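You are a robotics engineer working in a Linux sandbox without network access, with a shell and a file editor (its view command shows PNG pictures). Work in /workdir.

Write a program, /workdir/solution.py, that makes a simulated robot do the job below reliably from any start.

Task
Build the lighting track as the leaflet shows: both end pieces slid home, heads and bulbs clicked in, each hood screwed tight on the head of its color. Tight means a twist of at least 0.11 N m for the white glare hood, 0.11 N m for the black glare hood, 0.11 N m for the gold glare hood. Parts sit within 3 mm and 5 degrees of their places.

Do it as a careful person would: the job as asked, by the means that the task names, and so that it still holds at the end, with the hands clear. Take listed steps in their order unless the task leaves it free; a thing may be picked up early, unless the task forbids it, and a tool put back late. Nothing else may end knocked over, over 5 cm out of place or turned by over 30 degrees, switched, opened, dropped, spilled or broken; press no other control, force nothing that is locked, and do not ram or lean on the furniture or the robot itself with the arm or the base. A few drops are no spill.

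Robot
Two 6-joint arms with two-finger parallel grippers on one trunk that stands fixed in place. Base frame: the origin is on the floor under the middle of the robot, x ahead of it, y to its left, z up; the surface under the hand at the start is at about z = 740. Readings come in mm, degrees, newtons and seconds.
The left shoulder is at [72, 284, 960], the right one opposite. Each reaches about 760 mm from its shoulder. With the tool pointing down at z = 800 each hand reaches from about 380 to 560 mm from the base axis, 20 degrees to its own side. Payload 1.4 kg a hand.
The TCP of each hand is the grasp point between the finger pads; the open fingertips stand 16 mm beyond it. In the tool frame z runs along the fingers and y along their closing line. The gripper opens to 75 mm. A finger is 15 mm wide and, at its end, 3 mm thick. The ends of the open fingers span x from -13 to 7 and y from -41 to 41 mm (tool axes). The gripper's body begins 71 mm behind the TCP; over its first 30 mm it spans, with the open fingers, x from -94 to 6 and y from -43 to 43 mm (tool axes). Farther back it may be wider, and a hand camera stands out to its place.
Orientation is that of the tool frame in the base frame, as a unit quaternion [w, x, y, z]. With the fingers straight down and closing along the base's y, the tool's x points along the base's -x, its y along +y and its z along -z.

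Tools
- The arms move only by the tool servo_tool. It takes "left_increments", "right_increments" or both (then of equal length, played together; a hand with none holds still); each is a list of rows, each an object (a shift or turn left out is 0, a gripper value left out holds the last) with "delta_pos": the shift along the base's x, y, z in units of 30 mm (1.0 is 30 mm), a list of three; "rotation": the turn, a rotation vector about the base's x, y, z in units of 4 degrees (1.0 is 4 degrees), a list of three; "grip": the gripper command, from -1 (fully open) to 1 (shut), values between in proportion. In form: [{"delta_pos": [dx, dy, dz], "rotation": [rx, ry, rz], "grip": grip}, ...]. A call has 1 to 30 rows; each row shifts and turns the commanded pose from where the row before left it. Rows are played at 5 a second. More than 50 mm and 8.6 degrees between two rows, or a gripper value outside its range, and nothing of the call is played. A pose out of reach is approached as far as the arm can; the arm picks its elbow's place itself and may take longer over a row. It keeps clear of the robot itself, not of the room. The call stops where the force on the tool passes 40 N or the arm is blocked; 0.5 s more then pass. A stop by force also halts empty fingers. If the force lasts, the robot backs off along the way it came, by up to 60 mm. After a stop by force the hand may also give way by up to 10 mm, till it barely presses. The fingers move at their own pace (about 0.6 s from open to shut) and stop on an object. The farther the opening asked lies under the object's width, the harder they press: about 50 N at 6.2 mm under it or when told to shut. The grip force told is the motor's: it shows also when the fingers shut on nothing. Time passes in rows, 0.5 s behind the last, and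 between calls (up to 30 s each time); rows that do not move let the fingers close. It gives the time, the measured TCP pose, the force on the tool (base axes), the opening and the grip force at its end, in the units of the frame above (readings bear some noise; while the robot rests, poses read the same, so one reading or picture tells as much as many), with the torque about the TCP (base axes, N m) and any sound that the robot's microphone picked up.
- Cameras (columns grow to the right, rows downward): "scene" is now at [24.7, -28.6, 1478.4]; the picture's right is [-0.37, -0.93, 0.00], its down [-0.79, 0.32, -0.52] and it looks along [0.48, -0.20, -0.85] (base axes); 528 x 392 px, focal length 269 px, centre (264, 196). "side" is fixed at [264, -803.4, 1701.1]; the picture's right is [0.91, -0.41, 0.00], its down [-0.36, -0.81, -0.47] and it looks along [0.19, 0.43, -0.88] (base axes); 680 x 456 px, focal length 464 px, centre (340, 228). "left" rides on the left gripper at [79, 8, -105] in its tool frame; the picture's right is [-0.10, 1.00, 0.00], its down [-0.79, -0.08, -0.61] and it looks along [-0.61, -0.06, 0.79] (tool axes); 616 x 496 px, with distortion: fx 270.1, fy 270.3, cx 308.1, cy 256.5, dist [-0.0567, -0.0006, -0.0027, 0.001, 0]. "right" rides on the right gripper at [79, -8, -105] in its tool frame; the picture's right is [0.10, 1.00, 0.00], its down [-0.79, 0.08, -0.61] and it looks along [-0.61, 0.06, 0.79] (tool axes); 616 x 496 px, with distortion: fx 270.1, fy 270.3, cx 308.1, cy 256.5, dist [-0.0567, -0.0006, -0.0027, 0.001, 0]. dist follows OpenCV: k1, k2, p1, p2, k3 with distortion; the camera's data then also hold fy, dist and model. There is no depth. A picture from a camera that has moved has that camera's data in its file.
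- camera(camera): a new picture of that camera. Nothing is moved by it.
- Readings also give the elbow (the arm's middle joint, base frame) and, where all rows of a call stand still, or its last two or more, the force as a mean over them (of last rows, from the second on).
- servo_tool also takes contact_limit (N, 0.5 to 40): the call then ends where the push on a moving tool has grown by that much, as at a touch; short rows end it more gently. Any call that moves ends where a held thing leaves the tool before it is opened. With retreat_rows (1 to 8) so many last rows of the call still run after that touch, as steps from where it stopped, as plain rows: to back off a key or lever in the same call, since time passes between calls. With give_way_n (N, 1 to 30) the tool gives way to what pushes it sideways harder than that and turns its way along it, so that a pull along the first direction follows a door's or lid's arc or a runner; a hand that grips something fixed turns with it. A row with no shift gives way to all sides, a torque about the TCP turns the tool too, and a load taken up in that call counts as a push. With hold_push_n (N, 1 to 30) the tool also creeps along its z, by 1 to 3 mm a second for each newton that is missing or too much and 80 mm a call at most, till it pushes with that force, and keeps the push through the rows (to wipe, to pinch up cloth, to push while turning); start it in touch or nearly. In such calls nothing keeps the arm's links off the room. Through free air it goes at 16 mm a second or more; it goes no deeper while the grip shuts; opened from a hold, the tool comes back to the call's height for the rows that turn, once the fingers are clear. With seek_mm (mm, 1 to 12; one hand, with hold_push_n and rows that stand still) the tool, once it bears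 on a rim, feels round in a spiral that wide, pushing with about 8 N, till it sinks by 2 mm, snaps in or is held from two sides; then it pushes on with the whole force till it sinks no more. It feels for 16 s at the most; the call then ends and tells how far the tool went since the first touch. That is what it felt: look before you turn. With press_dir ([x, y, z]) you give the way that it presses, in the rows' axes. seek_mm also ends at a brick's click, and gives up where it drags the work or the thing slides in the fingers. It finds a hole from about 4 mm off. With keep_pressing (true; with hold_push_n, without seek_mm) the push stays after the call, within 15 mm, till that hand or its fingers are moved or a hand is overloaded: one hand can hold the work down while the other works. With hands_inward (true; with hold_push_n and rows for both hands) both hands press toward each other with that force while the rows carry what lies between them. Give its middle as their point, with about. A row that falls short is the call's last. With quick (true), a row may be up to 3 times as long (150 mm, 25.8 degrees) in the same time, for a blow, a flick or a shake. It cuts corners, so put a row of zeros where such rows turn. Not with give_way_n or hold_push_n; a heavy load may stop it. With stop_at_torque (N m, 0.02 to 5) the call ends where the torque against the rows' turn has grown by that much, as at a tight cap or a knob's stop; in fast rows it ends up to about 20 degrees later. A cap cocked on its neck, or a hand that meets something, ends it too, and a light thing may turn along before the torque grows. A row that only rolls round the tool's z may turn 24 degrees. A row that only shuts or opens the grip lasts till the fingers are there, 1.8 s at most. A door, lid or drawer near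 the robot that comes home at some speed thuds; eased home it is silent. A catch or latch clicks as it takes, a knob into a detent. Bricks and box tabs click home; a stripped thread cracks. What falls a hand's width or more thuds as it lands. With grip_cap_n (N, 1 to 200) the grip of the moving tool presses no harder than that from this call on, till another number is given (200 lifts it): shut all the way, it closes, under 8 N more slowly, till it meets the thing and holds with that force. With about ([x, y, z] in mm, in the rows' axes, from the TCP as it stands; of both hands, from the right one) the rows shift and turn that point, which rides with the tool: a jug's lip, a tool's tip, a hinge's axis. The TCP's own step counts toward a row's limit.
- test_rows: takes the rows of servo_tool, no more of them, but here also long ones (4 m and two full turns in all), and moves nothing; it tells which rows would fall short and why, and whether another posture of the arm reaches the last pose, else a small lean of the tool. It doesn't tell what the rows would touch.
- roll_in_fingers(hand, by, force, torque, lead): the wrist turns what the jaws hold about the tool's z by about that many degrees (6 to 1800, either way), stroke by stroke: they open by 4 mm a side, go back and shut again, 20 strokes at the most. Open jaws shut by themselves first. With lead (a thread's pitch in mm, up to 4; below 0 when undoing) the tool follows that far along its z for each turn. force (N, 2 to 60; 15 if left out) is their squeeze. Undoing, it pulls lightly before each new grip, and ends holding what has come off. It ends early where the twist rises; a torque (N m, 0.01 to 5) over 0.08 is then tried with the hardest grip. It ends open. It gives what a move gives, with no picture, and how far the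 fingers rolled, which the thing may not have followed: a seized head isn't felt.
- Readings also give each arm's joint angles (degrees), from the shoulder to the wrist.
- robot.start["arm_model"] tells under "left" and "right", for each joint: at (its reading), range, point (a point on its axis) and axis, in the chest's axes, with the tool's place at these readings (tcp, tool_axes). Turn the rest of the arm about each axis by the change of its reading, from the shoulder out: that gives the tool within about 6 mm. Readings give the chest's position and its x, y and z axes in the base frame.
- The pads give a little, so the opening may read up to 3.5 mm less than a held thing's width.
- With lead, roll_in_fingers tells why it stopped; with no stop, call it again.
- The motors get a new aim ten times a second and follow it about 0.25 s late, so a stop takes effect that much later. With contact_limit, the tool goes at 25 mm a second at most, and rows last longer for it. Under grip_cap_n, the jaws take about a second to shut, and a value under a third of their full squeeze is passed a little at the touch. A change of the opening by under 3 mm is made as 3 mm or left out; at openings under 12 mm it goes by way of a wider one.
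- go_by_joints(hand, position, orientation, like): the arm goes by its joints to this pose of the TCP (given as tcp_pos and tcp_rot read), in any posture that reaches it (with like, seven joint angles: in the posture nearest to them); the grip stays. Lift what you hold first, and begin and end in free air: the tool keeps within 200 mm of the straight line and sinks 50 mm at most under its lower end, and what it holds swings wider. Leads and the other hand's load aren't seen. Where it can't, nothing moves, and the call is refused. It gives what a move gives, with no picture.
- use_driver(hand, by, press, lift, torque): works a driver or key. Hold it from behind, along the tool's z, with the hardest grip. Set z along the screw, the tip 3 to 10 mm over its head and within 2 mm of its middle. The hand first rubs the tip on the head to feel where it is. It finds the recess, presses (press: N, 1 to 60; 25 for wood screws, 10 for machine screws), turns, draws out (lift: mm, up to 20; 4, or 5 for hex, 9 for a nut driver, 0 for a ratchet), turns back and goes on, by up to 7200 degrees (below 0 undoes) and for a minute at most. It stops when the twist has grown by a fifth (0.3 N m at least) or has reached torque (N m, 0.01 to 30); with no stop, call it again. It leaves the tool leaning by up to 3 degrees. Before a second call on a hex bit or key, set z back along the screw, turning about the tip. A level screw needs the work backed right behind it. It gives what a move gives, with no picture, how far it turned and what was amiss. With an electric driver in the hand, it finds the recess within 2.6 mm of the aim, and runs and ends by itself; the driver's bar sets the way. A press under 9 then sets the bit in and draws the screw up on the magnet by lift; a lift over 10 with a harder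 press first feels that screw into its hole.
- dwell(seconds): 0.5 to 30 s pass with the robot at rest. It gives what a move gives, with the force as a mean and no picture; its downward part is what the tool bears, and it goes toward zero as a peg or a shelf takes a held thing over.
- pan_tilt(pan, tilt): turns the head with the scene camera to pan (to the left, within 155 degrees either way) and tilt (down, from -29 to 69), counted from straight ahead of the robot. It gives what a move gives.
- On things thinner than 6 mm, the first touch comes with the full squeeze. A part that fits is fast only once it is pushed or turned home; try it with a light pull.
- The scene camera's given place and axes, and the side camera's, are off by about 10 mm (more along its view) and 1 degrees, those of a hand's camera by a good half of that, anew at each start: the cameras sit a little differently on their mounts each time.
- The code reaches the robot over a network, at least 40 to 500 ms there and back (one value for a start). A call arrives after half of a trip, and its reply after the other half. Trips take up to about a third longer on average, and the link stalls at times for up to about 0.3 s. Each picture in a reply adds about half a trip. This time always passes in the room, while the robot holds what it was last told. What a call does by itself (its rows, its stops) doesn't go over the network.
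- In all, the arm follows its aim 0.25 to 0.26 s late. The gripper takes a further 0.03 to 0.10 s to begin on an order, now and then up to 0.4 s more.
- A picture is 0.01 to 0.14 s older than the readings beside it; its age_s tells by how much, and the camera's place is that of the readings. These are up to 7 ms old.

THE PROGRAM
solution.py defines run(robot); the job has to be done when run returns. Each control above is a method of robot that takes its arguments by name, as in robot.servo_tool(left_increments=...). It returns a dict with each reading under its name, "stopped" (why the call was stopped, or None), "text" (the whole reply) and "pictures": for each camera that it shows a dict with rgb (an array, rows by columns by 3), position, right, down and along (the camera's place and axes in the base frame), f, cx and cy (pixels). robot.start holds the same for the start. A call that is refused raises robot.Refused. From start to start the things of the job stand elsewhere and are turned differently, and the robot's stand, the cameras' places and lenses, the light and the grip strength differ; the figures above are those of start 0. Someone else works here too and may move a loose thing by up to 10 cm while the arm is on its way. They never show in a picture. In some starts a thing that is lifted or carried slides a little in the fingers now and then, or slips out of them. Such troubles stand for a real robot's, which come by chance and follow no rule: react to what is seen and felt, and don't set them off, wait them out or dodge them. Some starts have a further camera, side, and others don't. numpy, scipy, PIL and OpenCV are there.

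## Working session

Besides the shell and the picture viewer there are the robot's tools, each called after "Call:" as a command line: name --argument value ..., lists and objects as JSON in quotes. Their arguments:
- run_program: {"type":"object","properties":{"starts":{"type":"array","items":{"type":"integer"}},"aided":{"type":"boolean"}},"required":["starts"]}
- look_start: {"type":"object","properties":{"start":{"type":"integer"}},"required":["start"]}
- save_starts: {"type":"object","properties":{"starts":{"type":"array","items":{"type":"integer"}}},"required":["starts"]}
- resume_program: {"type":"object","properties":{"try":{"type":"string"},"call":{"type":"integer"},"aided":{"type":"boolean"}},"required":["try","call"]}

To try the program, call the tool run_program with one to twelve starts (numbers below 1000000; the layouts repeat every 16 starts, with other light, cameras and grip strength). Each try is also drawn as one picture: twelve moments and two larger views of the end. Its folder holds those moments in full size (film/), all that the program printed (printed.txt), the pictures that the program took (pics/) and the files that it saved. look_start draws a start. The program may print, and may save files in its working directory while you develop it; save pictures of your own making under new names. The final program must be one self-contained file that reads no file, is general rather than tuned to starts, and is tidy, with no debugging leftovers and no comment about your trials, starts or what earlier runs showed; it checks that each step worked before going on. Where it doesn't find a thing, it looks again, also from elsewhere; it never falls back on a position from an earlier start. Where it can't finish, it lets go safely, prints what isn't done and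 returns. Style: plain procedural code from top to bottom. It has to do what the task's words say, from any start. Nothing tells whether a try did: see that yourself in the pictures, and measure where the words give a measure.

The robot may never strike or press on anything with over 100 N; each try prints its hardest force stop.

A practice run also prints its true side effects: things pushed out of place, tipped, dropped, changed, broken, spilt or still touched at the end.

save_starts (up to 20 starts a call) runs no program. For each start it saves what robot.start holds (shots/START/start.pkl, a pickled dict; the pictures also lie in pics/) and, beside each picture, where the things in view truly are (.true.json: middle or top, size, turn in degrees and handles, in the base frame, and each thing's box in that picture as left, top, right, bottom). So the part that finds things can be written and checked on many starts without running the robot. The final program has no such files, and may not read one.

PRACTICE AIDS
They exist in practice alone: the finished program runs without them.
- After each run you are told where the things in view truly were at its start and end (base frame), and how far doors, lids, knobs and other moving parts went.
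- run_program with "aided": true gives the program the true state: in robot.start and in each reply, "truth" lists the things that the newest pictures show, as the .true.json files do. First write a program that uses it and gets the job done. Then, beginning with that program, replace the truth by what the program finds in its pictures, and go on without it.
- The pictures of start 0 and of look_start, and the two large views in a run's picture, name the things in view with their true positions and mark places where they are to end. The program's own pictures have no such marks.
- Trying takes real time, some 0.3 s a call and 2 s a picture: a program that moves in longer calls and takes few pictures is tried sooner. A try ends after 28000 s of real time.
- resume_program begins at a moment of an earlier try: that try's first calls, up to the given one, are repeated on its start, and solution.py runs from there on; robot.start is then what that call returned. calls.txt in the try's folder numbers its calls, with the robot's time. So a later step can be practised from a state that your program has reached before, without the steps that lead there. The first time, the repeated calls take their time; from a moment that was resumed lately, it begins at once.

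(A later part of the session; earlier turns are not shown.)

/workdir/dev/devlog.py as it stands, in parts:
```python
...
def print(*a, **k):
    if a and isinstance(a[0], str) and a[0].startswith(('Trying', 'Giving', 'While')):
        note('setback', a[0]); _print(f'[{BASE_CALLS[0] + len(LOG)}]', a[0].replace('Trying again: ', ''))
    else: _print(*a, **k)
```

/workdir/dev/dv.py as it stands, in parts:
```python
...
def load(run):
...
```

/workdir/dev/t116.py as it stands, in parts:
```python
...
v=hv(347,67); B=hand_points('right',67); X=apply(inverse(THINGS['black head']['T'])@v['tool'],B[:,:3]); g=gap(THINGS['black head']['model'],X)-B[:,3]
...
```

```bash
cd /workdir; cat src/s05_motion.py; ls runs/ | tail -30; ls dev/s129*; sed -n 335,360p runs/039_start129/calls.txt | cut -c1-200
```

```text
# ---------------------------------------------------------------- clearance

OPEN = 75.0
FAR = 40.0   # clearances are not told apart beyond this
CHEST = model([box(-250, 160, -430, 430, 792, 863, 'black', step=200)])
FOREARM_BALLS = np.array([[x, 0, 60, 40.0] for x in (125, 165, 205)])
WRIST_BALLS = np.array([[0, 0, 0, 45.0], [0, 0, -60, 40], [48, 0, -35, 38], [48, 0, -74, 40], [70, 0, -74, 44]])
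HAND_POINTS = {}


def hand_points(hand, width):
    """Points on the fingers and balls round the rest of the hand: rows of x, y, z, radius in the tool frame."""
    key = (hand, round(width))
    if key not in HAND_POINTS:
        rows = []
        for z in (16, 8, 0, -10, -20, -32, -45, -58):
            back = np.interp(z, (-58, 13, 16), (-72, -6.5, -5))
            thick = np.interp(z, (-58, -13, 16), (27, 7.7, 2.6))
            for x in np.linspace(back, 6.6, int((6.6 - back) / 11) + 2):
                rows += [(x, s * (width / 2 + y), z, 0) for s in (1, -1) for y in (0, thick)]
        rows += [(x, s * (width / 2 + y), -58, 3) for x in (-81, -70) for s in (1, -1) for y in (3, 26)]
        rows += [(-97, s * (width / 2 + y), -55, 3) for s in (1, -1) for y in (14, 27)]
        half = max(36, width / 2 + 18)
        rows += [(x, y, -76, 11) for x in np.linspace(-85, -2, 6) for y in np.linspace(-half, half, 7)]
        rows += [(-44, 0, z, 34) for z in (-105, -135, -165, -195)]
        rows += [(x, 4 * SIDE[hand], -114, 10) for x in (0, 15, 30, 45, 60)]
        HAND_POINTS[key] = np.array(rows)
    camera = apply(camera_mount(hand, ARM[hand]['errors']), np.stack(grid((-15, 0, 15), (-9, 0, 9), (-3, -19)), -1))
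    return np.vstack([HAND_POINTS[key], np.pad(camera, ((0, 0), (0, 1)), constant_values=5)]).astype(np.float32)


def skin(shape):
    """Points all over a model, as rows of x, y, z, 0."""
    if 'skin' not in shape:
        rows = [shape['edges'][::3, :3]]
        a = np.arange(16) * np.pi / 8
        for r0, z0, r1, z1, _, _ in shape['cones']:
            rows += [np.c_[r * np.cos(a), r * np.sin(a), z + 0 * a] for r, z in np.linspace((r0, z0), (r1, z1), 4)[1:-1]]
        shape['skin'] = np.pad(np.vstack(rows), ((0, 0), (0, 1))).astype(np.float32)
    return shape['skin']


def room(poses, balls, obstacles, floor=TABLE):
    """For each pose, the least clearance of the balls that ride on it from the floor and from the obstacles."""
    if len(poses) > 2000:
        return np.concatenate([room(some, balls, obstacles, floor) for some in np.array_split(poses, len(poses) // 2000 + 1)])
    points, radii = balls[:, :3], balls[:, 3]
    least = np.minimum((poses[:, 2, :3] @ points.T - radii).min(1) + poses[:, 2, 3] - floor, FAR)
    extent = (length(points) + radii).max()
    for obstacle in obstacles:
        hull, local = obstacle['model']['hull'], inverse(obstacle['T']) @ poses
        middle, half = (hull.max(0) + hull.min(0)) / 2, (hull.max(0) - hull.min(0)) / 2
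        near = np.nonzero((least > -15) & (length(np.maximum(abs(place(local) - middle) - half, 0)) < extent + FAR))[0]
        for first in range(0, len(near), 200):
            rows = near[first:first + 200]
            X = apply(local[rows], points)
            i, j = np.nonzero((abs(X - middle) - half).max(-1) - radii < least[rows, None])
            if len(i):
                np.minimum.at(least, rows[i], gap(obstacle['model'], X[i, j]) - radii[j])
    return least


def obstacles_but(*left_out):
    """The robot's chest and all known things but the given ones."""
    drift = np.mean([apply(arm_base(h, ARM[h]['errors']), shoulder(h)) - shoulder(h) for h in HANDS], 0)
    return known_things(*left_out) + [dict(model=CHEST, T=offset(drift * [1, 1, 0]))]


def links_at(hand, q):
    """The forearm and the wrist at rows of joint angles: for each its poses and the balls that ride on it."""
    frames, base = arm_frames(hand, q), arm_base(hand, ARM[hand]['errors'])
    return [(base @ frames[2], FOREARM_BALLS), (base @ frames[3], WRIST_BALLS)]


def arm_room(hand, q):
    """For each row of joint angles, the clearance of the arm and its load: from things, and from the cruising level."""
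    arm = ARM[hand]
    balls, load = hand_points(hand, width_of(hand)), arm['load']
    if load:
        carried = skin(load['model']).copy()
        carried[:, :3] = apply(arm['hold'], carried[:, :3])
        balls = np.vstack([balls, carried])
    bodies = [(true_tool(hand, q, arm['errors']), balls)] + links_at(hand, q)
    return np.min([[room(*body, obstacles_but(load)), room(*body, [], CRUISE)] for body in bodies], 0).T


# ---------------------------------------------------------------- moving

ROBOT = {}
FRICTION = np.array([0.08, 0.22, 0.12, 0.5, 0.55, 0.45])   # how far each joint trails its aim
STIFFNESS = np.array([5.3, 5.3, 5.2, 0.215, 0.195, 0.17])   # N m for each degree that it is held behind its aim
MOST_LAG = 19.5       # a joint that is held farther behind counts as blocked
CRUISE = TABLE + 62   # journeys pass above every loose part
NO_FORCE = np.zeros(3)


class Setback(Exception):
    """A step did not work out and has to be planned anew."""


TROUBLES = (Setback, ValueError, IndexError, cv2.error)   # the last three come of a picture or a search that yields nothing


def command(name, **arguments):
    try:
        reply = getattr(ROBOT['robot'], name)(**arguments)
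    except ROBOT['robot'].Refused as refusal:
        raise Setback(f'{name} was refused: {refusal}') from None
    if 'left_tcp_pos' in reply:
        ROBOT['reading'] = reply
    ROBOT['heard'] += str(reply.get('heard') or '')
    return reply


def joints_of(hand):
    """The joint angles, worked out from the tool's reading, which is the finer one."""
    reading = ROBOT['reading']
    w, x, y, z = reading[hand + '_tcp_rot']
    told = np.delete(np.array(reading[hand + '_joint angles'], float), 2)
    q = nominal_joints(hand, pose(Rotation.from_quat([x, y, z, w]).as_matrix(), reading[hand + '_tcp_pos']))
    return q if abs(q - told).max() < 0.5 else told


def width_of(hand):
    return float(ROBOT['reading'][hand + '_width'])


def tool_of(hand):
    return true_tool(hand, joints_of(hand), ARM[hand]['errors'])


def joints_for(hand, T):
    return true_joints(hand, T, ARM[hand]['errors'])


def reachable(hand, T):
    """Joint angles within their limits that give the pose, or all but give it."""
    q = within_limits(joints_for(hand, T))
    if length(place(true_tool(hand, q, ARM[hand]['errors'])) - place(T)).max() > 8:
        raise Setback('a pose is out of reach')
    return q


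def rows_for(poses):
    steps = between(poses[:-1], poses[1:])
    return [{'delta_pos': (s[:3] / 30).tolist(), 'rotation': (s[3:] / 4).tolist()} for s in steps]


def send(hand, aims, force, rest=1):
    """Takes the joints' aims through the given rows, which are meant to bring about the force. Gives the last reply."""
    arm = ARM[hand]
    arm['force'] = force
    aims = np.vstack([joints_of(hand) + arm['lag'], within_limits(np.vstack([aims] + [aims[-1]] * rest))])
    rows = rows_for(nominal_tool(hand, aims))
    for first in range(0, len(rows), 30):
        reply = command('servo_tool', **{hand + '_increments': rows[first:first + 30]})
        if reply['stopped']:
            break
    arm['lag'] = np.zeros(6) if reply['stopped'] else aims[-1] - joints_of(hand)
    check_load(hand)
    return reply


def check_load(hand):
    """Makes sure that the fingers still stand apart by what they took."""
    arm = ARM[hand]
    thing = arm['load']
    if thing and width_of(hand) < 0.6 * arm['span']:
        thing['T'] = tool_of(hand) @ arm['hold']
        arm.update(load=None, hold=None)
        lose(thing)
        raise Setback(f'the {thing["name"]} slipped out of the fingers')


def play(hand, path, rest=1):
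    """Follows rows of joint angles through free air, aiming ahead by the joints' friction."""
    lag, aims = ARM[hand]['lag'], []
    for step, target in zip(np.diff(np.vstack([joints_of(hand), path]), axis=0), path):
        change = np.where(abs(step) > 0.004, np.sign(step) * FRICTION, np.clip(lag, -FRICTION, FRICTION)) - lag
        lag = lag + np.sign(change) * np.minimum(abs(change), np.maximum(0.55 * FRICTION, 0.3 * abs(change)))
        aims.append(target + lag)
    reply = send(hand, aims, NO_FORCE, rest)
    ARM[hand]['lag'] = np.clip(ARM[hand]['lag'], -FRICTION, FRICTION)
    return reply


def paced(hand, waypoints, pace):
    """Rows along a line through joint waypoints, eased in and out, at up to pace mm a row."""
    dense = np.vstack([waypoints[:1]] + [np.linspace(a, b, 13)[1:] for a, b in zip(waypoints, waypoints[1:])])
    poses = nominal_tool(hand, dense)
    steps = between(poses[:-1], poses[1:])
    effort = np.r_[0, np.cumsum(np.maximum(length(steps[:, :3]), 5.6 * length(steps[:, 3:])) + 1e-9)]
    count = int(np.ceil(effort[-1] / pace)) + 3
    speeds = np.minimum(np.minimum(np.arange(count) + 1, np.arange(count, 0, -1) * 0.6), 2)
    speeds = speeds if speeds.max() / speeds.sum() * effort[-1] <= pace * 1.1 else np.ones(count)
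    marks = np.cumsum(speeds) / speeds.sum() * effort[-1]
    return np.stack([np.interp(marks, effort, column) for column in dense.T], -1)


def line_to(hand, T):
    """Joint waypoints of the straight way from where the tool is to T."""
    start = tool_of(hand)
    step = between(start, T)
    count = int(max(length(step[:3]) / 15, length(step[3:]) / 4)) + 2
    return np.vstack([joints_of(hand), reachable(hand, nudged(start, np.linspace(0, 1, count)[1:, None] * step))])


def move_straight(hand, T, pace):
    if play(hand, paced(hand, line_to(hand, T), pace))['stopped']:
        raise Setback('the hand has met something')


def settle(hand, T, tolerance=1.0):
    """Trims the tool onto T."""
    for _ in range(4):
        miss = between(tool_of(hand), T)
        if length(miss[:3]) < tolerance and length(miss[3:]) < 0.6 * tolerance:
            return
        force = ROBOT['reading'][hand + '_contact_force']
        if force[2] > 15 or length(force) > 24:
            raise Setback('the hand has met something')
        move_straight(hand, T, 5)


def pressing_aim(hand, T, force):
    """Joint aims beyond the pose T, at which the tool stands at T if it meets this force."""
    q = reachable(hand, T)
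    torques = joint_torques(hand, q, force)
    torques /= max(abs(torques / STIFFNESS).max() / MOST_LAG, 1)
    return q + torques * (1 / STIFFNESS + SAG + ARM[hand]['errors'][12:18])


def bear(hand, T, force, rows=4):
    """Lets the tool bear on the work at T with this force (N), without its soft wrist turning aside."""
    start, aim = joints_of(hand) + ARM[hand]['lag'], pressing_aim(hand, T, force)
    step = between(nominal_tool(hand, start), nominal_tool(hand, aim))
    rows = max(rows, int(length(step[:3]) / 20) + 1, int(length(step[3:]) / 4) + 1)
    return send(hand, np.linspace(start, aim, rows + 1)[1:], force)


def bear_along(hand, poses, force):
    """Like bear for a row of poses from the present one on, aiming ahead by the joints' friction."""
    aims = np.array([pressing_aim(hand, T, force) for T in poses])
    return send(hand, aims[1:] + FRICTION * np.clip(np.diff(aims, axis=0) / 0.3, -1, 1), force)


def hang_at(hand, T, slack=1):
    """Lowers the tool to T from just above, over and over, until it comes out right. Gives the pose then aimed at."""
    aimed = shift(0, 0, -1.5) @ T
    for attempt in range(6):
        bear(hand, shift(0, 0, 7) @ aimed, NO_FORCE)
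        bear(hand, aimed, NO_FORCE)
        miss = between(T, tool_of(hand))
        note('hang', miss)
        if attempt == 5 or (np.array([length(miss[:2]), abs(miss[2]), length(miss[3:])]) / slack < [0.5 + 0.1 * attempt, 1.2, 1]).all():
            return aimed
        aimed = nudged(aimed, -0.65 * np.clip(miss, -2.5, 2.5))


def loaded_tool(hand):
    """The tool's pose, allowing for how the joints give under what it bears on."""
    arm, q = ARM[hand], joints_of(hand)
    most = 1.5 * abs(joint_torques(hand, q, arm['force'])) + 2
    torques = np.clip(STIFFNESS * (arm['lag'] - np.clip(arm['lag'], -FRICTION, FRICTION)), -most, most)
    return true_tool(hand, q - (SAG + arm['errors'][12:18]) * torques, arm['errors'])


def route(hand, goal):
    """Joint waypoints to the goal that keep the hand and its load clear, or None."""
    start = joints_of(hand)
    ends = arm_room(hand, np.array([start, goal])) - [2, 5]

    def spare(waypoints, slope, enough):
        dense = np.vstack([np.linspace(a, b, int(abs(b - a).max() / 2.5) + 2) for a, b in zip(waypoints, waypoints[1:])])
        tips = place(nominal_tool(hand, dense))
        wanted = np.minimum(ends[0] + slope * length(tips - tips[0])[:, None], ends[1] + slope * length(tips - tips[-1])[:, None])
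        return (arm_room(hand, dense) - np.minimum(wanted, enough)).min()

    def raised(q, height):
        T = true_tool(hand, q, ARM[hand]['errors'])
        inward = unit((shoulder(hand) - place(T)) * [1, 1, 0])
        options = joints_for(hand, offset(np.array([0, 0, height]) + np.arange(0, 1.6, 0.3)[:, None] * height * inward) @ T)
        return within_limits(options[np.argmax(np.minimum(joint_margin(options), 3))], 3)

    tries = [[start, goal]]
    for height in (30, 60, 100, 150):
        first, middle, last = (raised(q, height) for q in (start, (start + goal) / 2, goal))
        tries += [[start, *vias, goal] for vias in ([middle], [first], [last], [first, last], [first, middle, last])]
    for height in (40, 90) * 20:
        via = raised(within_limits((start + goal) / 2 + RANDOM.normal(0, 18, 6), 8), 100)
        tries.append([start, raised(start, height), via, raised(goal, height), goal])
    for slope, enough in ((0.15, 22), (0.03, 22), (0, 22), (0, (8, -25))):
        for waypoints in map(np.array, tries):
            if spare(waypoints, slope, enough) >= 0:
                return waypoints
    return None


def travel(hand, goal):
    """Takes the hand to the joint angles by a clear way, with the other hand parked."""
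    other = HANDS[hand == 'left']
    if not ARM[other]['parked'] and not ARM[hand].get('parking'):
        park(other)
    ARM[hand]['parked'] = False
    for _ in range(3):
        waypoints = route(hand, goal)
        if waypoints is None:
            raise Setback('no clear way')
        reply = play(hand, paced(hand, waypoints, 30 if ARM[hand]['load'] else 40), rest=2)
        if ARM[hand]['load'] and reply['stopped']:
            raise Setback(f'stopped on the way: {reply["stopped"]}')
        if abs(joints_of(hand) - goal).max() < 2.5:
            return
    raise Setback('the arm does not get there')


def park(hand):
    """Swings the arm out to its own side, clear of the other arm and of the head camera's sight."""
    ARM[hand]['parking'] = True
    try:
        travel(hand, nominal_joints(hand, shift(150, 580 * SIDE[hand], 1010) @ rz(72 * SIDE[hand]) @ DOWN))
    finally:
        ARM[hand]['parking'] = False
    ARM[hand]['parked'] = True


def set_grip(hand, width):
    grip = float(np.clip(1 - 2 * width / OPEN, -1, 1))
    command('servo_tool', **{hand + '_increments': [{'grip': grip}]})


def look(hand):
    view = make_view(command('camera', camera=hand)['pictures'][hand], hand)
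    view.update(q=joints_of(hand), width=width_of(hand))
    pose_view(view)
    sort_tones(view)
    return view


def look_from_head(pan=0):
    command('pan_tilt', pan=pan, tilt=55)
    view = make_view(command('camera', camera='scene')['pictures']['scene'], 'scene')
    covered = np.zeros(view['inside'].shape, np.uint8)
    paint(covered, view, CHEST, shift(15, 0, 5), {'black': 1})
    view['clear'] = view['inside'] & (covered == 0)
    sort_tones(view)
    return view
036_start101
036_start103
036_start106
036_start109
036_start110
037_start112
037_start113
037_start114
037_start115
037_start116
037_start117
037_start118
037_start119
037_start120
037_start121
037_start122
037_start123
038_start119
039_start119
039_start120
039_start124
039_start125
039_start126
039_start127
039_start128
039_start129
039_start130
039_start131
039_start132
039_start133
dev/s129.pkl
dev/s129b.pkl
335 675.2 s servo_tool
336 676.7 s servo_tool
337 678.3 s servo_tool
338 679.9 s servo_tool
339 681.4 s servo_tool
340 683.0 s servo_tool
341 684.6 s servo_tool
342 685.5 s servo_tool
343 688.1 s servo_tool
344 688.1 s camera
345 689.5 s servo_tool
346 693.1 s servo_tool
347 693.1 s camera
348 695.8 s servo_tool
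349 695.9 s camera
350 698.1 s servo_tool
351 699.1 s servo_tool
352 701.7 s servo_tool
353 705.9 s servo_tool
354 705.9 s camera
355 709.1 s servo_tool
356 709.2 s camera
357 710.5 s servo_tool
358 715.1 s servo_tool
359 715.2 s camera
360 717.5 s servo_tool
```

```bash
cd /workdir; cat dev/t117.py | head -60; cat src/s06_survey.py | sed -n 1,80p; sed -n 120,210p src/s07_finding.py; cat runs/039_start129/printed.txt
```

```text
exec(open('/workdir/dev/lib.py').read())
import collections
cnt=collections.Counter(); moved=[]
move_straight=lambda hand,T,pace: moved.append(T)
for f in sorted(glob.glob('/workdir/runs/034_start*/log.pkl')):
    D=load_run(f.split('/')[-2]); L=D['log']
    for v in D['views']:
        c=v['call']; hand=v['camera']
        if c>4 and L[c-2][0]=='servo_tool' and L[c-3][0]=='servo_tool' and len(list(L[c-3][1].values())[0])==1 and 'grip' in list(L[c-3][1].values())[0][0]:
            for n,(T,f_) in v['poses'].items(): THINGS[n].update(T=T,fitted=f_)
            for h in HANDS: ARM[h].update(load=None,hold=None)
            if v['load']: ARM[hand].update(load=THINGS[v['load']],hold=v['hold'])
            ROBOT['reading']=L[c-3][2]; NOTES.clear(); moved.clear()
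            if abs(length(place(tool_of(hand))-place(v['tool']))-55)>9: continue
            back_off(hand); sp=NOTES[-1][2]; k=int(np.argmax(np.minimum(sp,3)-np.arange(len(sp)))); cnt[k,bool(v['load'])]+=1
            if k: print(f.split('/')[-2],c,v['load'],sp[:5])
print(cnt)


# ---------------------------------------------------------------- survey

SCENE = {}


def add_things():
    names = [('track', 'track', 'white'), ('leaflet', 'leaflet', 'white'), ('head block', 'head block', 'wood'),
             ('bulb block', 'bulb block', 'wood'), ('power feed', 'feed', 'white'), ('end cap', 'cap', 'white')]
    for i, colour in enumerate(COLOURS):
        names += [(f'{colour} head', 'head', colour), (f'bulb {i + 1}', 'bulb', 'white'), (f'{colour} hood', 'hood', colour)]
    for name, kind, colour in names:
        THINGS[name] = dict(name=name, kind=kind, colour=colour, model=make_model(kind, colour), T=None,
                            fitted=False, shunned=0.0, cleared=0, moves=0, setbacks=0, turned=0.0, lain=[])
    track = THINGS['track']
    THINGS['power feed'].update(base=track, seat=shift(0, TRACK_HALF + 20.2, 25) @ rz(-90))
    THINGS['end cap'].update(base=track, seat=shift(0, -TRACK_HALF - 3.1, 25) @ rz(-90))
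    for i, colour in enumerate(COLOURS):
        head = THINGS[f'{colour} head']
        head.update(base=track, seat=shift(0, (1 - i) * SLOT_PITCH, TRACK_TOP + 34) @ rz(90))
        THINGS[f'bulb {i + 1}'].update(base=head, seat=shift(0, 0, 39))
        THINGS[f'{colour} hood'].update(base=head, seat=shift(0, 0, 60.3))


def find_table(view):
    """The outline of the table top, from the head camera's picture."""
    x, y = np.meshgrid(np.arange(150, 1200, 10.0), np.arange(-1200, 1200, 10.0))
    spots = np.dstack([x, y, 0 * x + TABLE])
    top = (sample(view['tones']['table'], project(view, spots)[0]) > 0) & in_sight(view, spots)
    _, labels, stats, _ = cv2.connectedComponentsWithStats(cv2.erode(top.astype(np.uint8), np.ones((3, 3), np.uint8)))
    top = labels == 1 + stats[1:, cv2.CC_STAT_AREA].argmax()
    SCENE['table'] = ConvexHull(np.c_[x[top], y[top]]).equations


def table_margin(points):
    """How far inside the table's outline points lie."""
    return -(points[..., :2] @ SCENE['table'][:, :2].T + SCENE['table'][:, 2]).max(-1) + 10


def over_table(view, z, margin):
    """The pixels that look at the level z at least the margin inside the table's outline."""
    h, w = view['clear'].shape
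    pixels = np.dstack(np.meshgrid(np.arange(1.5, w, 4), np.arange(1.5, h, 4)))
    inside = table_margin(on_level(view, pixels, z)) > margin
    return cv2.resize(inside.astype(np.uint8), (w, h), interpolation=cv2.INTER_NEAREST) > 0


def find_leaflet(views):
    """Finds the leaflet, which stands behind the track, by its pale outline against the table."""
    leaflet = THINGS['leaflet']
    rough = leaflet['T'] is None
    T = offset(place(THINGS['track']['T']) + [330, 0, 133]) @ rz(-90) @ rx(64) if rough else leaflet['T']
    edges = np.r_[np.stack(grid(np.linspace(-200, 200, 15), -148, 0, 0, -1, 0), -1),
                  np.stack(grid(-210, np.linspace(-138, 60, 9), 0, -1, 0, 0), -1),
                  np.stack(grid(210, np.linspace(-138, 60, 9), 0, 1, 0, 0), -1)]
    views = sorted(views, key=lambda view: -in_sight(view, apply(T, edges[:, :3])).sum() / length(place(view['T']) - place(T)))[:6]
    for step in (14, 7, 3) if rough else (7, 3):
        x, y, yaw = grid(*[np.arange(-10, 11) * step] * 2, np.arange(-8, 9) * step / 3)
        poses = offset(place(T)) @ shift(x, y, 0) @ rz(yaw) @ offset(-place(T)) @ T
        contrast = sum(side * sample(view['tones']['table'] * view['clear'], project(view, apply(poses, edges[:, :3] + side * step * edges[:, 3:]))[0]).sum(1)
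                       for view in views for side in (1, -1))
        T = poses[contrast.argmax()]
    leaflet['T'] = T


def viewpoints(hand):
    """Many joint poses at which the hand hangs well above the table, with the camera's poses."""
    count, s = 6000, SIDE[hand]
    swing = RANDOM.uniform(-75, 70, count)
    lean = RANDOM.uniform(0, 360, count)
    tools = (offset(shoulder(hand) * [1, 1, 0]) @ rz(s * swing) @ shift(RANDOM.uniform(230, 560, count), 0, RANDOM.uniform(880, 1010, count))
             @ rz(lean) @ ry(RANDOM.uniform(0, 45, count)) @ rz(RANDOM.uniform(-110, 110, count) - lean) @ DOWN)
    q = joints_for(hand, tools)
    q = q[(joint_margin(q) > 9) & (q[:, 2] > 42) & (place(tools)[:, 0] > 240)]
    q = q[arm_room(hand, q).min(1) >= FAR]
    return q, true_camera(hand, q, ARM[hand]['errors'])


def sight_quality(hand, cameras, points):
                                            shape['radius'] / 12, 11)
        apart = angle_between(poses[:, :3, 0], poses[0, :3, 0]) > 60
        found += [(scores[i] * (0.9 if k else 1), poses[i]) for i in {0, apart.argmax()} if shares[i] > 0.3]
    found.sort(key=lambda guess: -guess[0])
    return [guess for guess in found[:4] if guess[0] > 0.8 * found[0][0]]


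def judge(views, maps, thing, T, others):
    """Fits the thing to the views from the pose T on, and tells how well it then suits them."""
    fit = fit_jointly(views, thing['model'], T, spring(8, 8, 8, 8, 8, 8), others)
    total, telling, _ = np.sum([agreement(view, m, thing['model'], L) * (length(place(view['T']) - place(T)) / view['f']) ** 2
                                for view, m, L in zip(views, maps, fit['local'])], 0)
    lowest = apply(fit['T'], thing['model']['hull'])[:, 2].min() - TABLE
    fit.update(purity=total / max(telling, 1), score=max(total, 0) / len(views) * fit['support'] ** 2)
    if thing['kind'] in TWO_FACED and fit['T'][2, 2] < -0.9:
        fit['score'] *= 0.7
    apart = all(gap(t['model'], apply(inverse(t['T']), place(fit['T']))) > -5 for t in others if t['kind'] != 'leaflet')
    fit['good'] = fit['support'] > 0.42 and fit['purity'] > 0.5 and -6 < lowest < 45 and fit['count'] > 25 and apart
    return fit


def refine(views, maps, thing, T, others):
    """The best fit from a rough pose; the thing may lean on something or stand on it."""
    shape = thing['model']
    fits = [judge(views, maps, thing, T, others)]
    if fits[0]['support'] < 0.7:
        for size in (1, 0.6, 0.3):
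            steps = RANDOM.normal(0, size, (24, 6)) * [0, 0, 7, 8, 8, 8] * ([1, 1, 0, 0, 0, 1] if 'block' in thing['kind'] else 1)
            poses = nudged(T, np.vstack([np.zeros(6), steps]))
            poses[:, 2, 3] += np.maximum(TABLE - 1 - apply(poses, shape['hull'])[..., 2].min(-1), 0)
            T = match_level(views, maps, shape, poses, min(shape['radius'] / 20, 4), 6)[0][0]
        fits.append(judge(views, maps, thing, T, others))
    return max(fits, key=lambda fit: (fit['good'], fit['score']))


def find_things(views):
    """Looks in the views for all loose things that have no pose, the largest first."""
    for tone in ('wood', 'gold', 'black', 'white'):
        trials = {}
        while True:
            wanted = {t['kind']: t for t in missing_things() if t['colour'] == tone}
            if not wanted:
                break
            others = known_things()
            maps = [loose_evidence(view, others) for view in views]
            queue = []
            for spot in blobs(views, maps, tone)[:14]:
                for kind, thing in wanted.items():
                    chosen = best_views(views, spot, min(thing['model']['radius'], 100), others, 4)
                    sight = [views[i] for i in chosen], [maps[i] for i in chosen], thing
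                    if chosen and (kind, *spot) not in trials:
                        trials[(kind, *spot)] = dict(guesses=guesses(*sight, spot, 3) or guesses(*sight, spot, 1))
                    if chosen and trials[(kind, *spot)]['guesses']:
                        queue.append((trials[(kind, *spot)], sight))
            best = None
            for trial, sight in sorted(queue, key=lambda entry: -entry[0]['guesses'][0][0]):
                if best and trial['guesses'][0][0] < 0.8 * best[2]:
                    break
                if 'fit' not in trial:
                    trial['fit'] = max((refine(*sight, T, others) for _, T in trial['guesses']), key=lambda fit: (fit['good'], fit['score']))
                if trial['fit']['good'] and (not best or trial['fit']['score'] > best[0]['score']):
                    best = trial['fit'], sight[2], trial['guesses'][0][0]
            if not best:
                break
            best[1].update(T=levelled(best[1], best[0]['T']), shunned=0.0)
            trials = {key: trial for key, trial in trials.items() if length(np.array(key[1:]) - place(best[0]['T'])) > 70 + best[1]['model']['radius']}


def missing_things():
    return [t for t in THINGS.values() if t['T'] is None and t['kind'] in RESTS and not t['fitted']]


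def search(views):
    """Looks further around, with the given views to begin with, until every loose thing is found."""
    views, cells = list(views), table_cells()
    weights = 0.3 + sum(4 * np.exp(-0.5 * (length(cells - t['last']) / 100) ** 2) for t in missing_things() if 'last' in t) + 0 * cells[:, 0]
    for attempt in range(8):
        if views:
            find_things(views)
        if not missing_things():
            return
        if attempt % 3 == 1:
            for hand in HANDS:
                park(hand)
            overview = look_from_head()
            for tone in {t['colour'] for t in missing_things()}:
                for spot in blobs([overview], [loose_evidence(overview, known_things())], tone)[:8]:
                    weights = weights + 6 * np.exp(-0.5 * (length(cells - spot) / 40) ** 2)
        for _ in range(2):
            seen = np.max([0 * weights] + [coverage(view, cells) for view in views[-8:] if attempt > 3] + [coverage(view, cells) for view in views if attempt <= 3], 0)
            views += look_further(cells, weights, seen)
Trying again: the bulb 2 is not where it was.
Trying again: the bulb 2 does not click in.
Trying again: the bulb 2 does not click in.
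Trying again: the bulb 2 does not click in.
Trying again: the bulb 2 is not fast in its place.
Trying again: the bulb 2 is not where it was.
Trying again: the bulb 2 does not click in.
Trying again: the bulb 2 does not click in.
Trying again: the bulb 2 does not click in.
Giving up: the bulb 2 could not be fitted.
Not done: bulb 2, bulb 3, white hood, black hood, gold hood.
```

```bash
cd /workdir; python - <<'E'
import pickle, numpy as np
np.set_printoptions(precision=1, suppress=True)
S=pickle.load(open('dev/s129b.pkl','rb'))
print(S.keys(), S['call'])
for n,t in S['things'].items(): print(n, {k:(v[:3,3] if k=='T' and v is not None else v if not isinstance(v,np.ndarray) else v.shape) for k,v in t.items()})
for h,a in S['arms'].items(): print(h, {k:(v if not isinstance(v,np.ndarray) or v.size<7 else v.shape) for k,v in a.items()})
print(S['SCENE'].keys())
E
cat dev/t116.py | head -50
```

```text
dict_keys(['things', 'arms', 'SCENE', 'TC', 'call']) 0
track {'name': 'track', 'kind': 'track', 'colour': 'white', 'T': array([492.1, -85.3, 740. ]), 'fitted': False, 'shunned': 0.0, 'cleared': 0, 'moves': 0, 'setbacks': 0, 'turned': 0.0, 'lain': []}
leaflet {'name': 'leaflet', 'kind': 'leaflet', 'colour': 'white', 'T': array([853.1, -96.3, 873. ]), 'fitted': False, 'shunned': 0.0, 'cleared': 0, 'moves': 0, 'setbacks': 0, 'turned': 0.0, 'lain': []}
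head block {'name': 'head block', 'kind': 'head block', 'colour': 'wood', 'T': array([653.1, 191.3, 751. ]), 'fitted': False, 'shunned': 0.0, 'cleared': 0, 'moves': 0, 'setbacks': 0, 'turned': 0.0, 'lain': []}
bulb block {'name': 'bulb block', 'kind': 'bulb block', 'colour': 'wood', 'T': array([ 588.6, -220.5,  751. ]), 'fitted': False, 'shunned': 0.0, 'cleared': 0, 'moves': 0, 'setbacks': 0, 'turned': 0.0, 'lain': []}
power feed {'name': 'power feed', 'kind': 'feed', 'colour': 'white', 'T': array([492.7, 124.9, 765. ]), 'fitted': True, 'shunned': 0.0, 'cleared': 0, 'moves': 0, 'setbacks': 0, 'turned': 0.0, 'lain': [], 'seat': (4, 4)}
end cap {'name': 'end cap', 'kind': 'cap', 'colour': 'white', 'T': array([ 491.5, -278.4,  765. ]), 'fitted': True, 'shunned': 0.0, 'cleared': 0, 'moves': 0, 'setbacks': 0, 'turned': 0.0, 'lain': [], 'seat': (4, 4)}
white head {'name': 'white head', 'kind': 'head', 'colour': 'white', 'T': array([492.4,  24.7, 806. ]), 'fitted': True, 'shunned': 0.0, 'cleared': 0, 'moves': 0, 'setbacks': 0, 'turned': 0.0, 'lain': [], 'seat': (4, 4)}
bulb 1 {'name': 'bulb 1', 'kind': 'bulb', 'colour': 'white', 'T': array([492.4,  24.7, 845. ]), 'fitted': True, 'shunned': 0.0, 'cleared': 0, 'moves': 0, 'setbacks': 0, 'turned': 0.0, 'lain': [], 'seat': (4, 4)}
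white hood {'name': 'white hood', 'kind': 'hood', 'colour': 'white', 'T': array([ 541.5, -454.6,  763. ]), 'fitted': False, 'shunned': 0.0, 'cleared': 0, 'moves': 0, 'setbacks': 0, 'turned': 0.0, 'lain': [], 'seat': (4, 4)}
black head {'name': 'black head', 'kind': 'head', 'colour': 'black', 'T': array([492.1, -85.3, 806. ]), 'fitted': True, 'shunned': 0.0, 'cleared': 0, 'moves': 0, 'setbacks': 0, 'turned': 0.0, 'lain': [], 'seat': (4, 4)}
bulb 2 {'name': 'bulb 2', 'kind': 'bulb', 'colour': 'white', 'T': array([709.3, -85.5, 765.5]), 'fitted': False, 'shunned': 0.0, 'cleared': 0, 'moves': 0, 'setbacks': 0, 'turned': 0.0, 'lain': [], 'seat': (4, 4)}
black hood {'name': 'black hood', 'kind': 'hood', 'colour': 'black', 'T': array([ 577.2, -572.2,  763. ]), 'fitted': False, 'shunned': 0.0, 'cleared': 0, 'moves': 0, 'setbacks': 0, 'turned': 0.0, 'lain': [], 'seat': (4, 4)}
gold head {'name': 'gold head', 'kind': 'head', 'colour': 'gold', 'T': array([ 491.8, -195.3,  806. ]), 'fitted': True, 'shunned': 0.0, 'cleared': 0, 'moves': 0, 'setbacks': 0, 'turned': 0.0, 'lain': [], 'seat': (4, 4)}
bulb 3 {'name': 'bulb 3', 'kind': 'bulb', 'colour': 'white', 'T': array([ 644.1, -207.1,  765.5]), 'fitted': False, 'shunned': 0.0, 'cleared': 0, 'moves': 0, 'setbacks': 0, 'turned': 0.0, 'lain': [], 'seat': (4, 4)}
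gold hood {'name': 'gold hood', 'kind': 'hood', 'colour': 'gold', 'T': array([ 419.7, -467. ,  763. ]), 'fitted': False, 'shunned': 0.0, 'cleared': 0, 'moves': 0, 'setbacks': 0, 'turned': 0.0, 'lain': [], 'seat': (4, 4)}
left {'errors': (24,), 'covariance': (24, 24), 'sightings': [(array([40.6, 42. , 51. , 55.7, 84.6, 64.6]), array([[  -0.2,    0.5,    0.9,  304.5],
       [   0.9,    0.5,   -0.1,  -94.2],
       [  -0.5,    0.7,   -0.5, 1061.6],
       [   0. ,    0. ,    0. ,    1. ]]), array([[  1. ,   0. ,  -0. , 492.1],
       [ -0. ,   1. ,   0. , -85.4],
       [  0. ,  -0. ,   1. , 739.8],
       [  0. ,   0. ,   0. ,   1. ]]), array([[ 1.2,  0. ,  0. ,  0. ,  0. ,  0. ],
       [-0. ,  1.3,  0. ,  0. ,  0. ,  0. ],
       [ 0.3,  0. ,  1.2,  0. ,  0. ,  0. ],
       [ 0.1,  0.2, -0.1,  4.6,  0. ,  0. ],
       [ 0.3, -0. , -0.1, -0.3,  2.7,  0. ],
       [ 0. ,  0.1, -0. , -3.7,  0. ,  8.2]])), (array([-6.5, 44.7, 76.2, 65.7, 53.9, 36.4]), array([[ -0.6,   0.6,   0.5, 369.7],
       [  0.7,   0.7,  -0.1, 243.8],
       [ -0.5,   0.3,  -0.8, 992.5],
       [  0. ,   0. ,   0. ,   1. ]]), array([[  1. ,   0. ,  -0. , 491.9],
       [ -0. ,   1. ,   0. , -85.2],
       [  0. ,  -0. ,   1. , 739.6],
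       [  0. ,   0. ,   0. ,   1. ]]), array([[ 1.2,  0. ,  0. ,  0. ,  0. ,  0. ],
       [ 0.4,  0.9,  0. ,  0. ,  0. ,  0. ],
       [ 0.3, -0.4,  1.2,  0. ,  0. ,  0. ],
       [ 0.1, -0.3, -0.2,  5. ,  0. ,  0. ],
       [ 0.3, -0.1, -0.1, -0.5,  2.3,  0. ],
       [-0. , -0.1, -0. , -3. , -0. ,  8. ]])), (array([ 77.5,  33.4,  81.7,  46.2, 131.5, -80.2]), array([[   0.2,   -1. ,    0.2,  236.8],
       [  -0.9,   -0.3,   -0.4,  -91.8],
       [   0.4,   -0.1,   -0.9, 1094.6],
       [   0. ,    0. ,    0. ,    1. ]]), array([[  1. ,   0. ,   0. , 491. ],
       [ -0. ,   1. ,  -0. , -86.5],
       [ -0. ,   0. ,   1. , 741.4],
       [  0. ,   0. ,   0. ,   1. ]]), array([[ 1.1,  0. ,  0. ,  0. ,  0. ,  0. ],
       [-0.1,  1.3,  0. ,  0. ,  0. ,  0. ],
       [ 0.5,  0.1,  1.1,  0. ,  0. ,  0. ],
       [ 0. ,  0.2,  0. ,  3.5,  0. ,  0. ],
       [ 0.4,  0. ,  0. , -0.1,  2.3,  0. ],
       [-0. ,  0. , -0. , -4.4, -0.1,  7.2]])), (array([ 72.3,  16.1,  99.4,  67.9, 131.4, -74.3]), array([[   0.4,   -0.9,    0.1,  240.3],
       [  -0.9,   -0.4,   -0.1,   22.3],
       [   0.1,   -0.1,   -1. , 1127.1],
       [   0. ,    0. ,    0. ,    1. ]]), array([[  1. ,  -0. ,   0. , 491.6],
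       [  0. ,   1. ,  -0. , -83.6],
       [ -0. ,   0. ,   1. , 739.8],
       [  0. ,   0. ,   0. ,   1. ]]), array([[ 1.1,  0. ,  0. ,  0. ,  0. ,  0. ],
       [ 0.1,  1.2,  0. ,  0. ,  0. ,  0. ],
       [ 0.5, -0.1,  1.1,  0. ,  0. ,  0. ],
       [ 0.1,  0.2, -0.2,  4.3,  0. ,  0. ],
       [ 0.4,  0. ,  0. , -0. ,  2.1,  0. ],
       [ 0. ,  0.1, -0. , -3.9, -0. ,  7.3]])), (array([ 74.4,  24.4,  77.3,  61.2, 114.1, -98.7]), array([[  -0. ,   -1. ,   -0.1,  264.1],
       [  -1. ,    0. ,   -0.2,  -97. ],
       [   0.2,    0.1,   -1. , 1147.9],
       [   0. ,    0. ,    0. ,    1. ]]), array([[  1. ,   0. ,   0. , 491.2],
       [ -0. ,   1. ,  -0. , -86.3],
       [ -0. ,   0. ,   1. , 740.6],
       [  0. ,   0. ,   0. ,   1. ]]), array([[ 1.1,  0. ,  0. ,  0. ,  0. ,  0. ],
       [-0.1,  1.3,  0. ,  0. ,  0. ,  0. ],
       [ 0.5,  0.1,  1.1,  0. ,  0. ,  0. ],
       [ 0.1,  0.2, -0.1,  3.4,  0. ,  0. ],
       [ 0.3,  0. , -0.1, -0.2,  2.7,  0. ],
       [-0. ,  0. , -0. , -4. , -0. ,  8. ]])), (array([ 56.6,  25.8,  92.5,  55.6, 117.4, -78.5]), array([[   0.6,   -0.8,    0. ,  343.2],
       [  -0.8,   -0.6,   -0.2,   46.1],
       [   0.2,    0.1,   -1. , 1067.9],
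       [   0. ,    0. ,    0. ,    1. ]]), array([[  1. ,  -0. ,   0. , 493.4],
       [  0. ,   1. ,   0. , -85.1],
       [ -0. ,  -0. ,   1. , 741.5],
       [  0. ,   0. ,   0. ,   1. ]]), array([[ 1.3,  0. ,  0. ,  0. ,  0. ,  0. ],
       [ 0. ,  1.3,  0. ,  0. ,  0. ,  0. ],
       [ 0.2, -0. ,  1.2,  0. ,  0. ,  0. ],
       [ 0. ,  0.2, -0.1,  5.5,  0. ,  0. ],
       [ 0.3,  0. , -0.1, -0.1,  2.5,  0. ],
       [-0. ,  0. , -0. , -2.7,  0. ,  8.4]])), (array([  41.9,   38.8,   54.8,   77.3,   85.9, -102.4]), array([[   0.4,   -0.8,   -0.4,  470.4],
       [  -0.9,   -0.3,   -0.4,   36.7],
       [   0.2,    0.6,   -0.8, 1086.5],
       [   0. ,    0. ,    0. ,    1. ]]), array([[  1. ,   0. ,   0. , 492.1],
       [ -0. ,   1. ,   0. , -84.4],
       [ -0. ,  -0. ,   1. , 739.3],
       [  0. ,   0. ,   0. ,   1. ]]), array([[ 1.4,  0. ,  0. ,  0. ,  0. ,  0. ],
       [ 0. ,  1.3,  0. ,  0. ,  0. ,  0. ],
       [ 0.1, -0.2,  1. ,  0. ,  0. ,  0. ],
       [-0. , -0. , -0.3,  4. ,  0. ,  0. ],
       [ 0.4,  0. , -0. ,  0.3,  2. ,  0. ],
       [-0. ,  0. ,  0. , -0.2,  0. ,  8.9]]))], 'fingers': {'support': np.float64(0.972661577080491), 'step': array([-1.6,  1. , -3.4, -0.5,  0. ,  0.1]), 'weight': array([[ 2. , -0. , -0. , -0. , -0. , -0. ],
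       [ 0.9,  0.6,  0. ,  0. ,  0. ,  0. ],
       [-0.6, -0.2,  2.1,  0. ,  0. ,  0. ],
       [-0.1, -1.6, -0.1,  8.7,  0. ,  0. ],
       [ 2.7,  0.2,  1.2, -0.1,  7.3,  0. ],
       [ 0.4, -3.1, -0. ,  1.4,  0.3,  8.3]])}, 'heard': '', 'force': array([0., 0., 0.]), 'lag': array([0., 0., 0., 0., 0., 0.]), 'load': None, 'hold': None, 'parked': False}
right {'errors': (24,), 'covariance': (24, 24), 'sightings': [(array([25.3, 39.9, 62.5, 67.1, 97.2,  5.7]), array([[  -0.4,    0.6,    0.7,  360.3],
       [   0.9,    0.4,    0.2, -163.9],
       [  -0.1,    0.7,   -0.7, 1006.8],
       [   0. ,    0. ,    0. ,    1. ]]), array([[  1. ,   0. ,   0. , 492.2],
       [ -0. ,   1. ,   0. , -85.3],
       [ -0. ,  -0. ,   1. , 739.8],
       [  0. ,   0. ,   0. ,   1. ]]), array([[ 1.3,  0. ,  0. ,  0. ,  0. ,  0. ],
       [ 0. ,  1.3,  0. ,  0. ,  0. ,  0. ],
       [ 0.1, -0. ,  1.3,  0. ,  0. ,  0. ],
       [ 0. ,  0.2, -0.1,  6.8,  0. ,  0. ],
       [ 0.3, -0. , -0. ,  0.2,  2.8,  0. ],
       [ 0. ,  0.1, -0. , -2.2,  0. ,  8.8]])), (array([-24.8,  22.1, 115.4,  41.2,  48.9,  43.6]), array([[   0.8,    0.2,    0.5,  304.5],
       [   0.3,   -1. ,    0. , -304.4],
       [   0.5,    0.1,   -0.9,  985.6],
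       [   0. ,    0. ,    0. ,    1. ]]), array([[  1. ,   0. ,   0. , 491.8],
       [ -0. ,   1. ,   0. , -85.5],
       [ -0. ,  -0. ,   1. , 740.2],
       [  0. ,   0. ,   0. ,   1. ]]), array([[ 1.2,  0. ,  0. ,  0. ,  0. ,  0. ],
       [-0.2,  1.3,  0. ,  0. ,  0. ,  0. ],
       [ 0.3,  0.2,  1.2,  0. ,  0. ,  0. ],
       [ 0. , -0.1, -0.1,  4. ,  0. ,  0. ],
       [ 0.3,  0. , -0.1,  0.5,  2.6,  0. ],
       [ 0.1, -0. , -0. , -4.3,  0.2,  6.7]])), (array([  65.4,   28.1,   99.9,   24.6,  127.1, -100.5]), array([[  -0.2,   -1. ,    0.1,  351. ],
       [  -1. ,    0.2,    0.2,   29.7],
       [  -0.2,   -0.1,   -1. , 1047.1],
       [   0. ,    0. ,    0. ,    1. ]]), array([[  1. ,   0. ,   0. , 491.5],
       [ -0. ,   1. ,   0. , -85.1],
       [ -0. ,  -0. ,   1. , 740.8],
       [  0. ,   0. ,   0. ,   1. ]]), array([[ 1.3,  0. ,  0. ,  0. ,  0. ,  0. ],
       [ 0.1,  1.3,  0. ,  0. ,  0. ,  0. ],
       [ 0.3, -0.2,  1.2,  0. ,  0. ,  0. ],
       [ 0. ,  0.1, -0. ,  4.2,  0. ,  0. ],
       [ 0.3, -0. , -0.1, -0.2,  2.6,  0. ],
       [-0. ,  0. ,  0. , -3.3,  0.1,  8.1]])), (array([ 46.3,   5.2, 106.5,  59. , 108.9, -95.4]), array([[  -0.5,   -0.8,   -0.2,  373.1],
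       [  -0.8,    0.5,    0.2, -160.7],
       [  -0.1,    0.3,   -1. , 1089.7],
       [   0. ,    0. ,    0. ,    1. ]]), array([[  1. ,   0. ,   0. , 492.4],
       [ -0. ,   1. ,  -0. , -86.3],
       [ -0. ,   0. ,   1. , 740.1],
       [  0. ,   0. ,   0. ,   1. ]]), array([[ 1.3,  0. ,  0. ,  0. ,  0. ,  0. ],
       [-0.1,  1.3,  0. ,  0. ,  0. ,  0. ],
       [ 0.3,  0.1,  1. ,  0. ,  0. ,  0. ],
       [-0.1,  0.1,  0.4,  4.5,  0. ,  0. ],
       [ 0.3,  0. , -0.1, -0.1,  2.5,  0. ],
       [ 0. ,  0. ,  0. , -2.3,  0.1,  8.8]])), (array([ 67. ,  37.5,  71.2,  59.6, 118.6, -91.9]), array([[  -0.3,   -1. ,   -0.1,  356.5],
       [  -1. ,    0.3,    0.1,   64.8],
       [  -0.1,    0.1,   -1. , 1072. ],
       [   0. ,    0. ,    0. ,    1. ]]), array([[  1. ,   0. ,   0. , 491.8],
       [ -0. ,   1. ,   0. , -84.6],
       [ -0. ,  -0. ,   1. , 740.9],
       [  0. ,   0. ,   0. ,   1. ]]), array([[ 1.3,  0. ,  0. ,  0. ,  0. ,  0. ],
       [ 0.1,  1.3,  0. ,  0. ,  0. ,  0. ],
       [ 0.3, -0.2,  1.2,  0. ,  0. ,  0. ],
       [ 0.1,  0. , -0. ,  4.1,  0. ,  0. ],
       [ 0.3, -0. , -0.1, -0.4,  2.6,  0. ],
       [-0. ,  0. , -0. , -2.9,  0.2,  8.5]])), (array([12. , 37.5, 64. , 64.2, 80. , 20.1]), array([[   0. ,    0.7,    0.7,  377.8],
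       [   1. ,   -0.1,    0.1, -188.1],
       [   0.2,    0.7,   -0.7, 1017.4],
       [   0. ,    0. ,    0. ,    1. ]]), array([[  1. ,   0. ,   0. , 491.9],
       [ -0. ,   1. ,  -0. , -85.4],
       [ -0. ,   0. ,   1. , 740.2],
       [  0. ,   0. ,   0. ,   1. ]]), array([[ 1.4,  0. ,  0. ,  0. ,  0. ,  0. ],
       [-0. ,  1.3,  0. ,  0. ,  0. ,  0. ],
       [ 0.1,  0. ,  1.3,  0. ,  0. ,  0. ],
       [-0. ,  0.2,  0. ,  6.7,  0. ,  0. ],
       [ 0.3, -0. , -0. ,  0.1,  2.8,  0. ],
       [ 0. ,  0. ,  0. , -1.9, -0. ,  9. ]])), (array([12.8, 28. , 70.3, 70.9, 86.6, 31.3]), array([[   0.2,    0.7,    0.7,  335.3],
       [   1. ,   -0.2,   -0.1, -177.5],
       [   0.1,    0.7,   -0.7, 1058.3],
       [   0. ,    0. ,    0. ,    1. ]]), array([[  1. ,   0. ,   0. , 491.5],
       [ -0. ,   1. ,   0. , -84. ],
       [ -0. ,  -0. ,   1. , 740.5],
       [  0. ,   0. ,   0. ,   1. ]]), array([[ 1.3,  0. ,  0. ,  0. ,  0. ,  0. ],
       [-0.1,  1.3,  0. ,  0. ,  0. ,  0. ],
       [ 0.3,  0.1,  1.2,  0. ,  0. ,  0. ],
       [-0. ,  0.2,  0.2,  5.4,  0. ,  0. ],
       [ 0.4,  0. , -0.1, -0.4,  2.4,  0. ],
       [-0. ,  0. ,  0. , -2.8, -0. ,  8.4]]))], 'fingers': {'support': np.float64(0.9833324930051631), 'step': array([-1.1, -2.3,  8.8,  0.1, -0.1, -0.2]), 'weight': array([[ 2.1,  0. ,  0. ,  0. ,  0. ,  0. ],
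       [-1.1,  0.9, -0. , -0. , -0. , -0. ],
       [-0.8,  0.2,  2.1,  0. ,  0. ,  0. ],
       [-0.2, -1.4,  0.1,  8.8,  0. ,  0. ],
       [ 2.6, -0.2,  1.4,  0.5,  6.8,  0. ],
       [-0.4, -3.1,  0.1,  0.8, -0.4,  8.3]])}, 'heard': '', 'force': array([0., 0., 0.]), 'lag': array([0., 0., 0., 0., 0., 0.]), 'load': None, 'hold': None, 'parked': False}
dict_keys([('lens', 'left'), ('lens', 'right'), 'table'])
__name__='x'; exec(open('/workdir/dev/t111.py').read())
restore(None,'/workdir/dev/s129.pkl')
for n in STEPS[:5]: THINGS[n].update(T=home_of(THINGS[n]),fitted=True)
THINGS['bulb 3']['T'],THINGS['bulb 2']['T']=THINGS['bulb 2']['T'],THINGS['bulb 1']['T']; THINGS['bulb 1'].update(T=home_of(THINGS['bulb 1']),fitted=True)
pickle.dump(state(),open('/workdir/dev/s129b.pkl','wb'))
for c in (354,356,410):
    v=hv(c)
    for col in COLOURS:
        h=THINGS[col+' head']; NOTES.clear(); ok=sits_home(v,h); print(c,col,ok,h['T'] is not None and entered(h),NOTES[-1][2:]); h.update(T=home_of(h),fitted=True)
v=hv(347,67); B=hand_points('right',67); X=apply(inverse(THINGS['black head']['T'])@v['tool'],B[:,:3]); g=gap(THINGS['black head']['model'],X)-B[:,3]
for i in np.argsort(g)[:5]: print(g[i].round(1),B[i],apply(v['tool'],B[i,:3]))
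for l in links_at('right',v['q'][None]): print([(n,room(*l,[t]).round()) for n,t in THINGS.items() if room(*l,[t])<40])
print('camera',place(v['T']),place(camera_mount('right',ARM['right']['errors'])))
# far views of fitted heads in logged runs
out=[]
for f in sorted(glob.glob('/workdir/runs/034_start*/log.pkl')):
    D=load_run(f.split('/')[-2])
    for v in D['views']:
        if v['load']: continue
        for col in COLOURS:
            T,fit_=v['poses'][col+' head']
            if fit_ and place(v['T'])[2]>950 and 0.45<sight_quality(v['camera'],v['T'][None],place(T)[None])[0,0] and len(out)<70:
                at_view(v); h=THINGS[col+' head']; NOTES.clear(); ok=sits_home(v,h); out.append((NOTES[-1][2],col,bool(ok),bool(h['T'] is not None and entered(h)),len(riders(h))))
print(len(out),sum(o[3] or o[2] for o in out)); print([(round(float(o[0]),2),*o[1:]) for o in sorted(out)[:10]])
```

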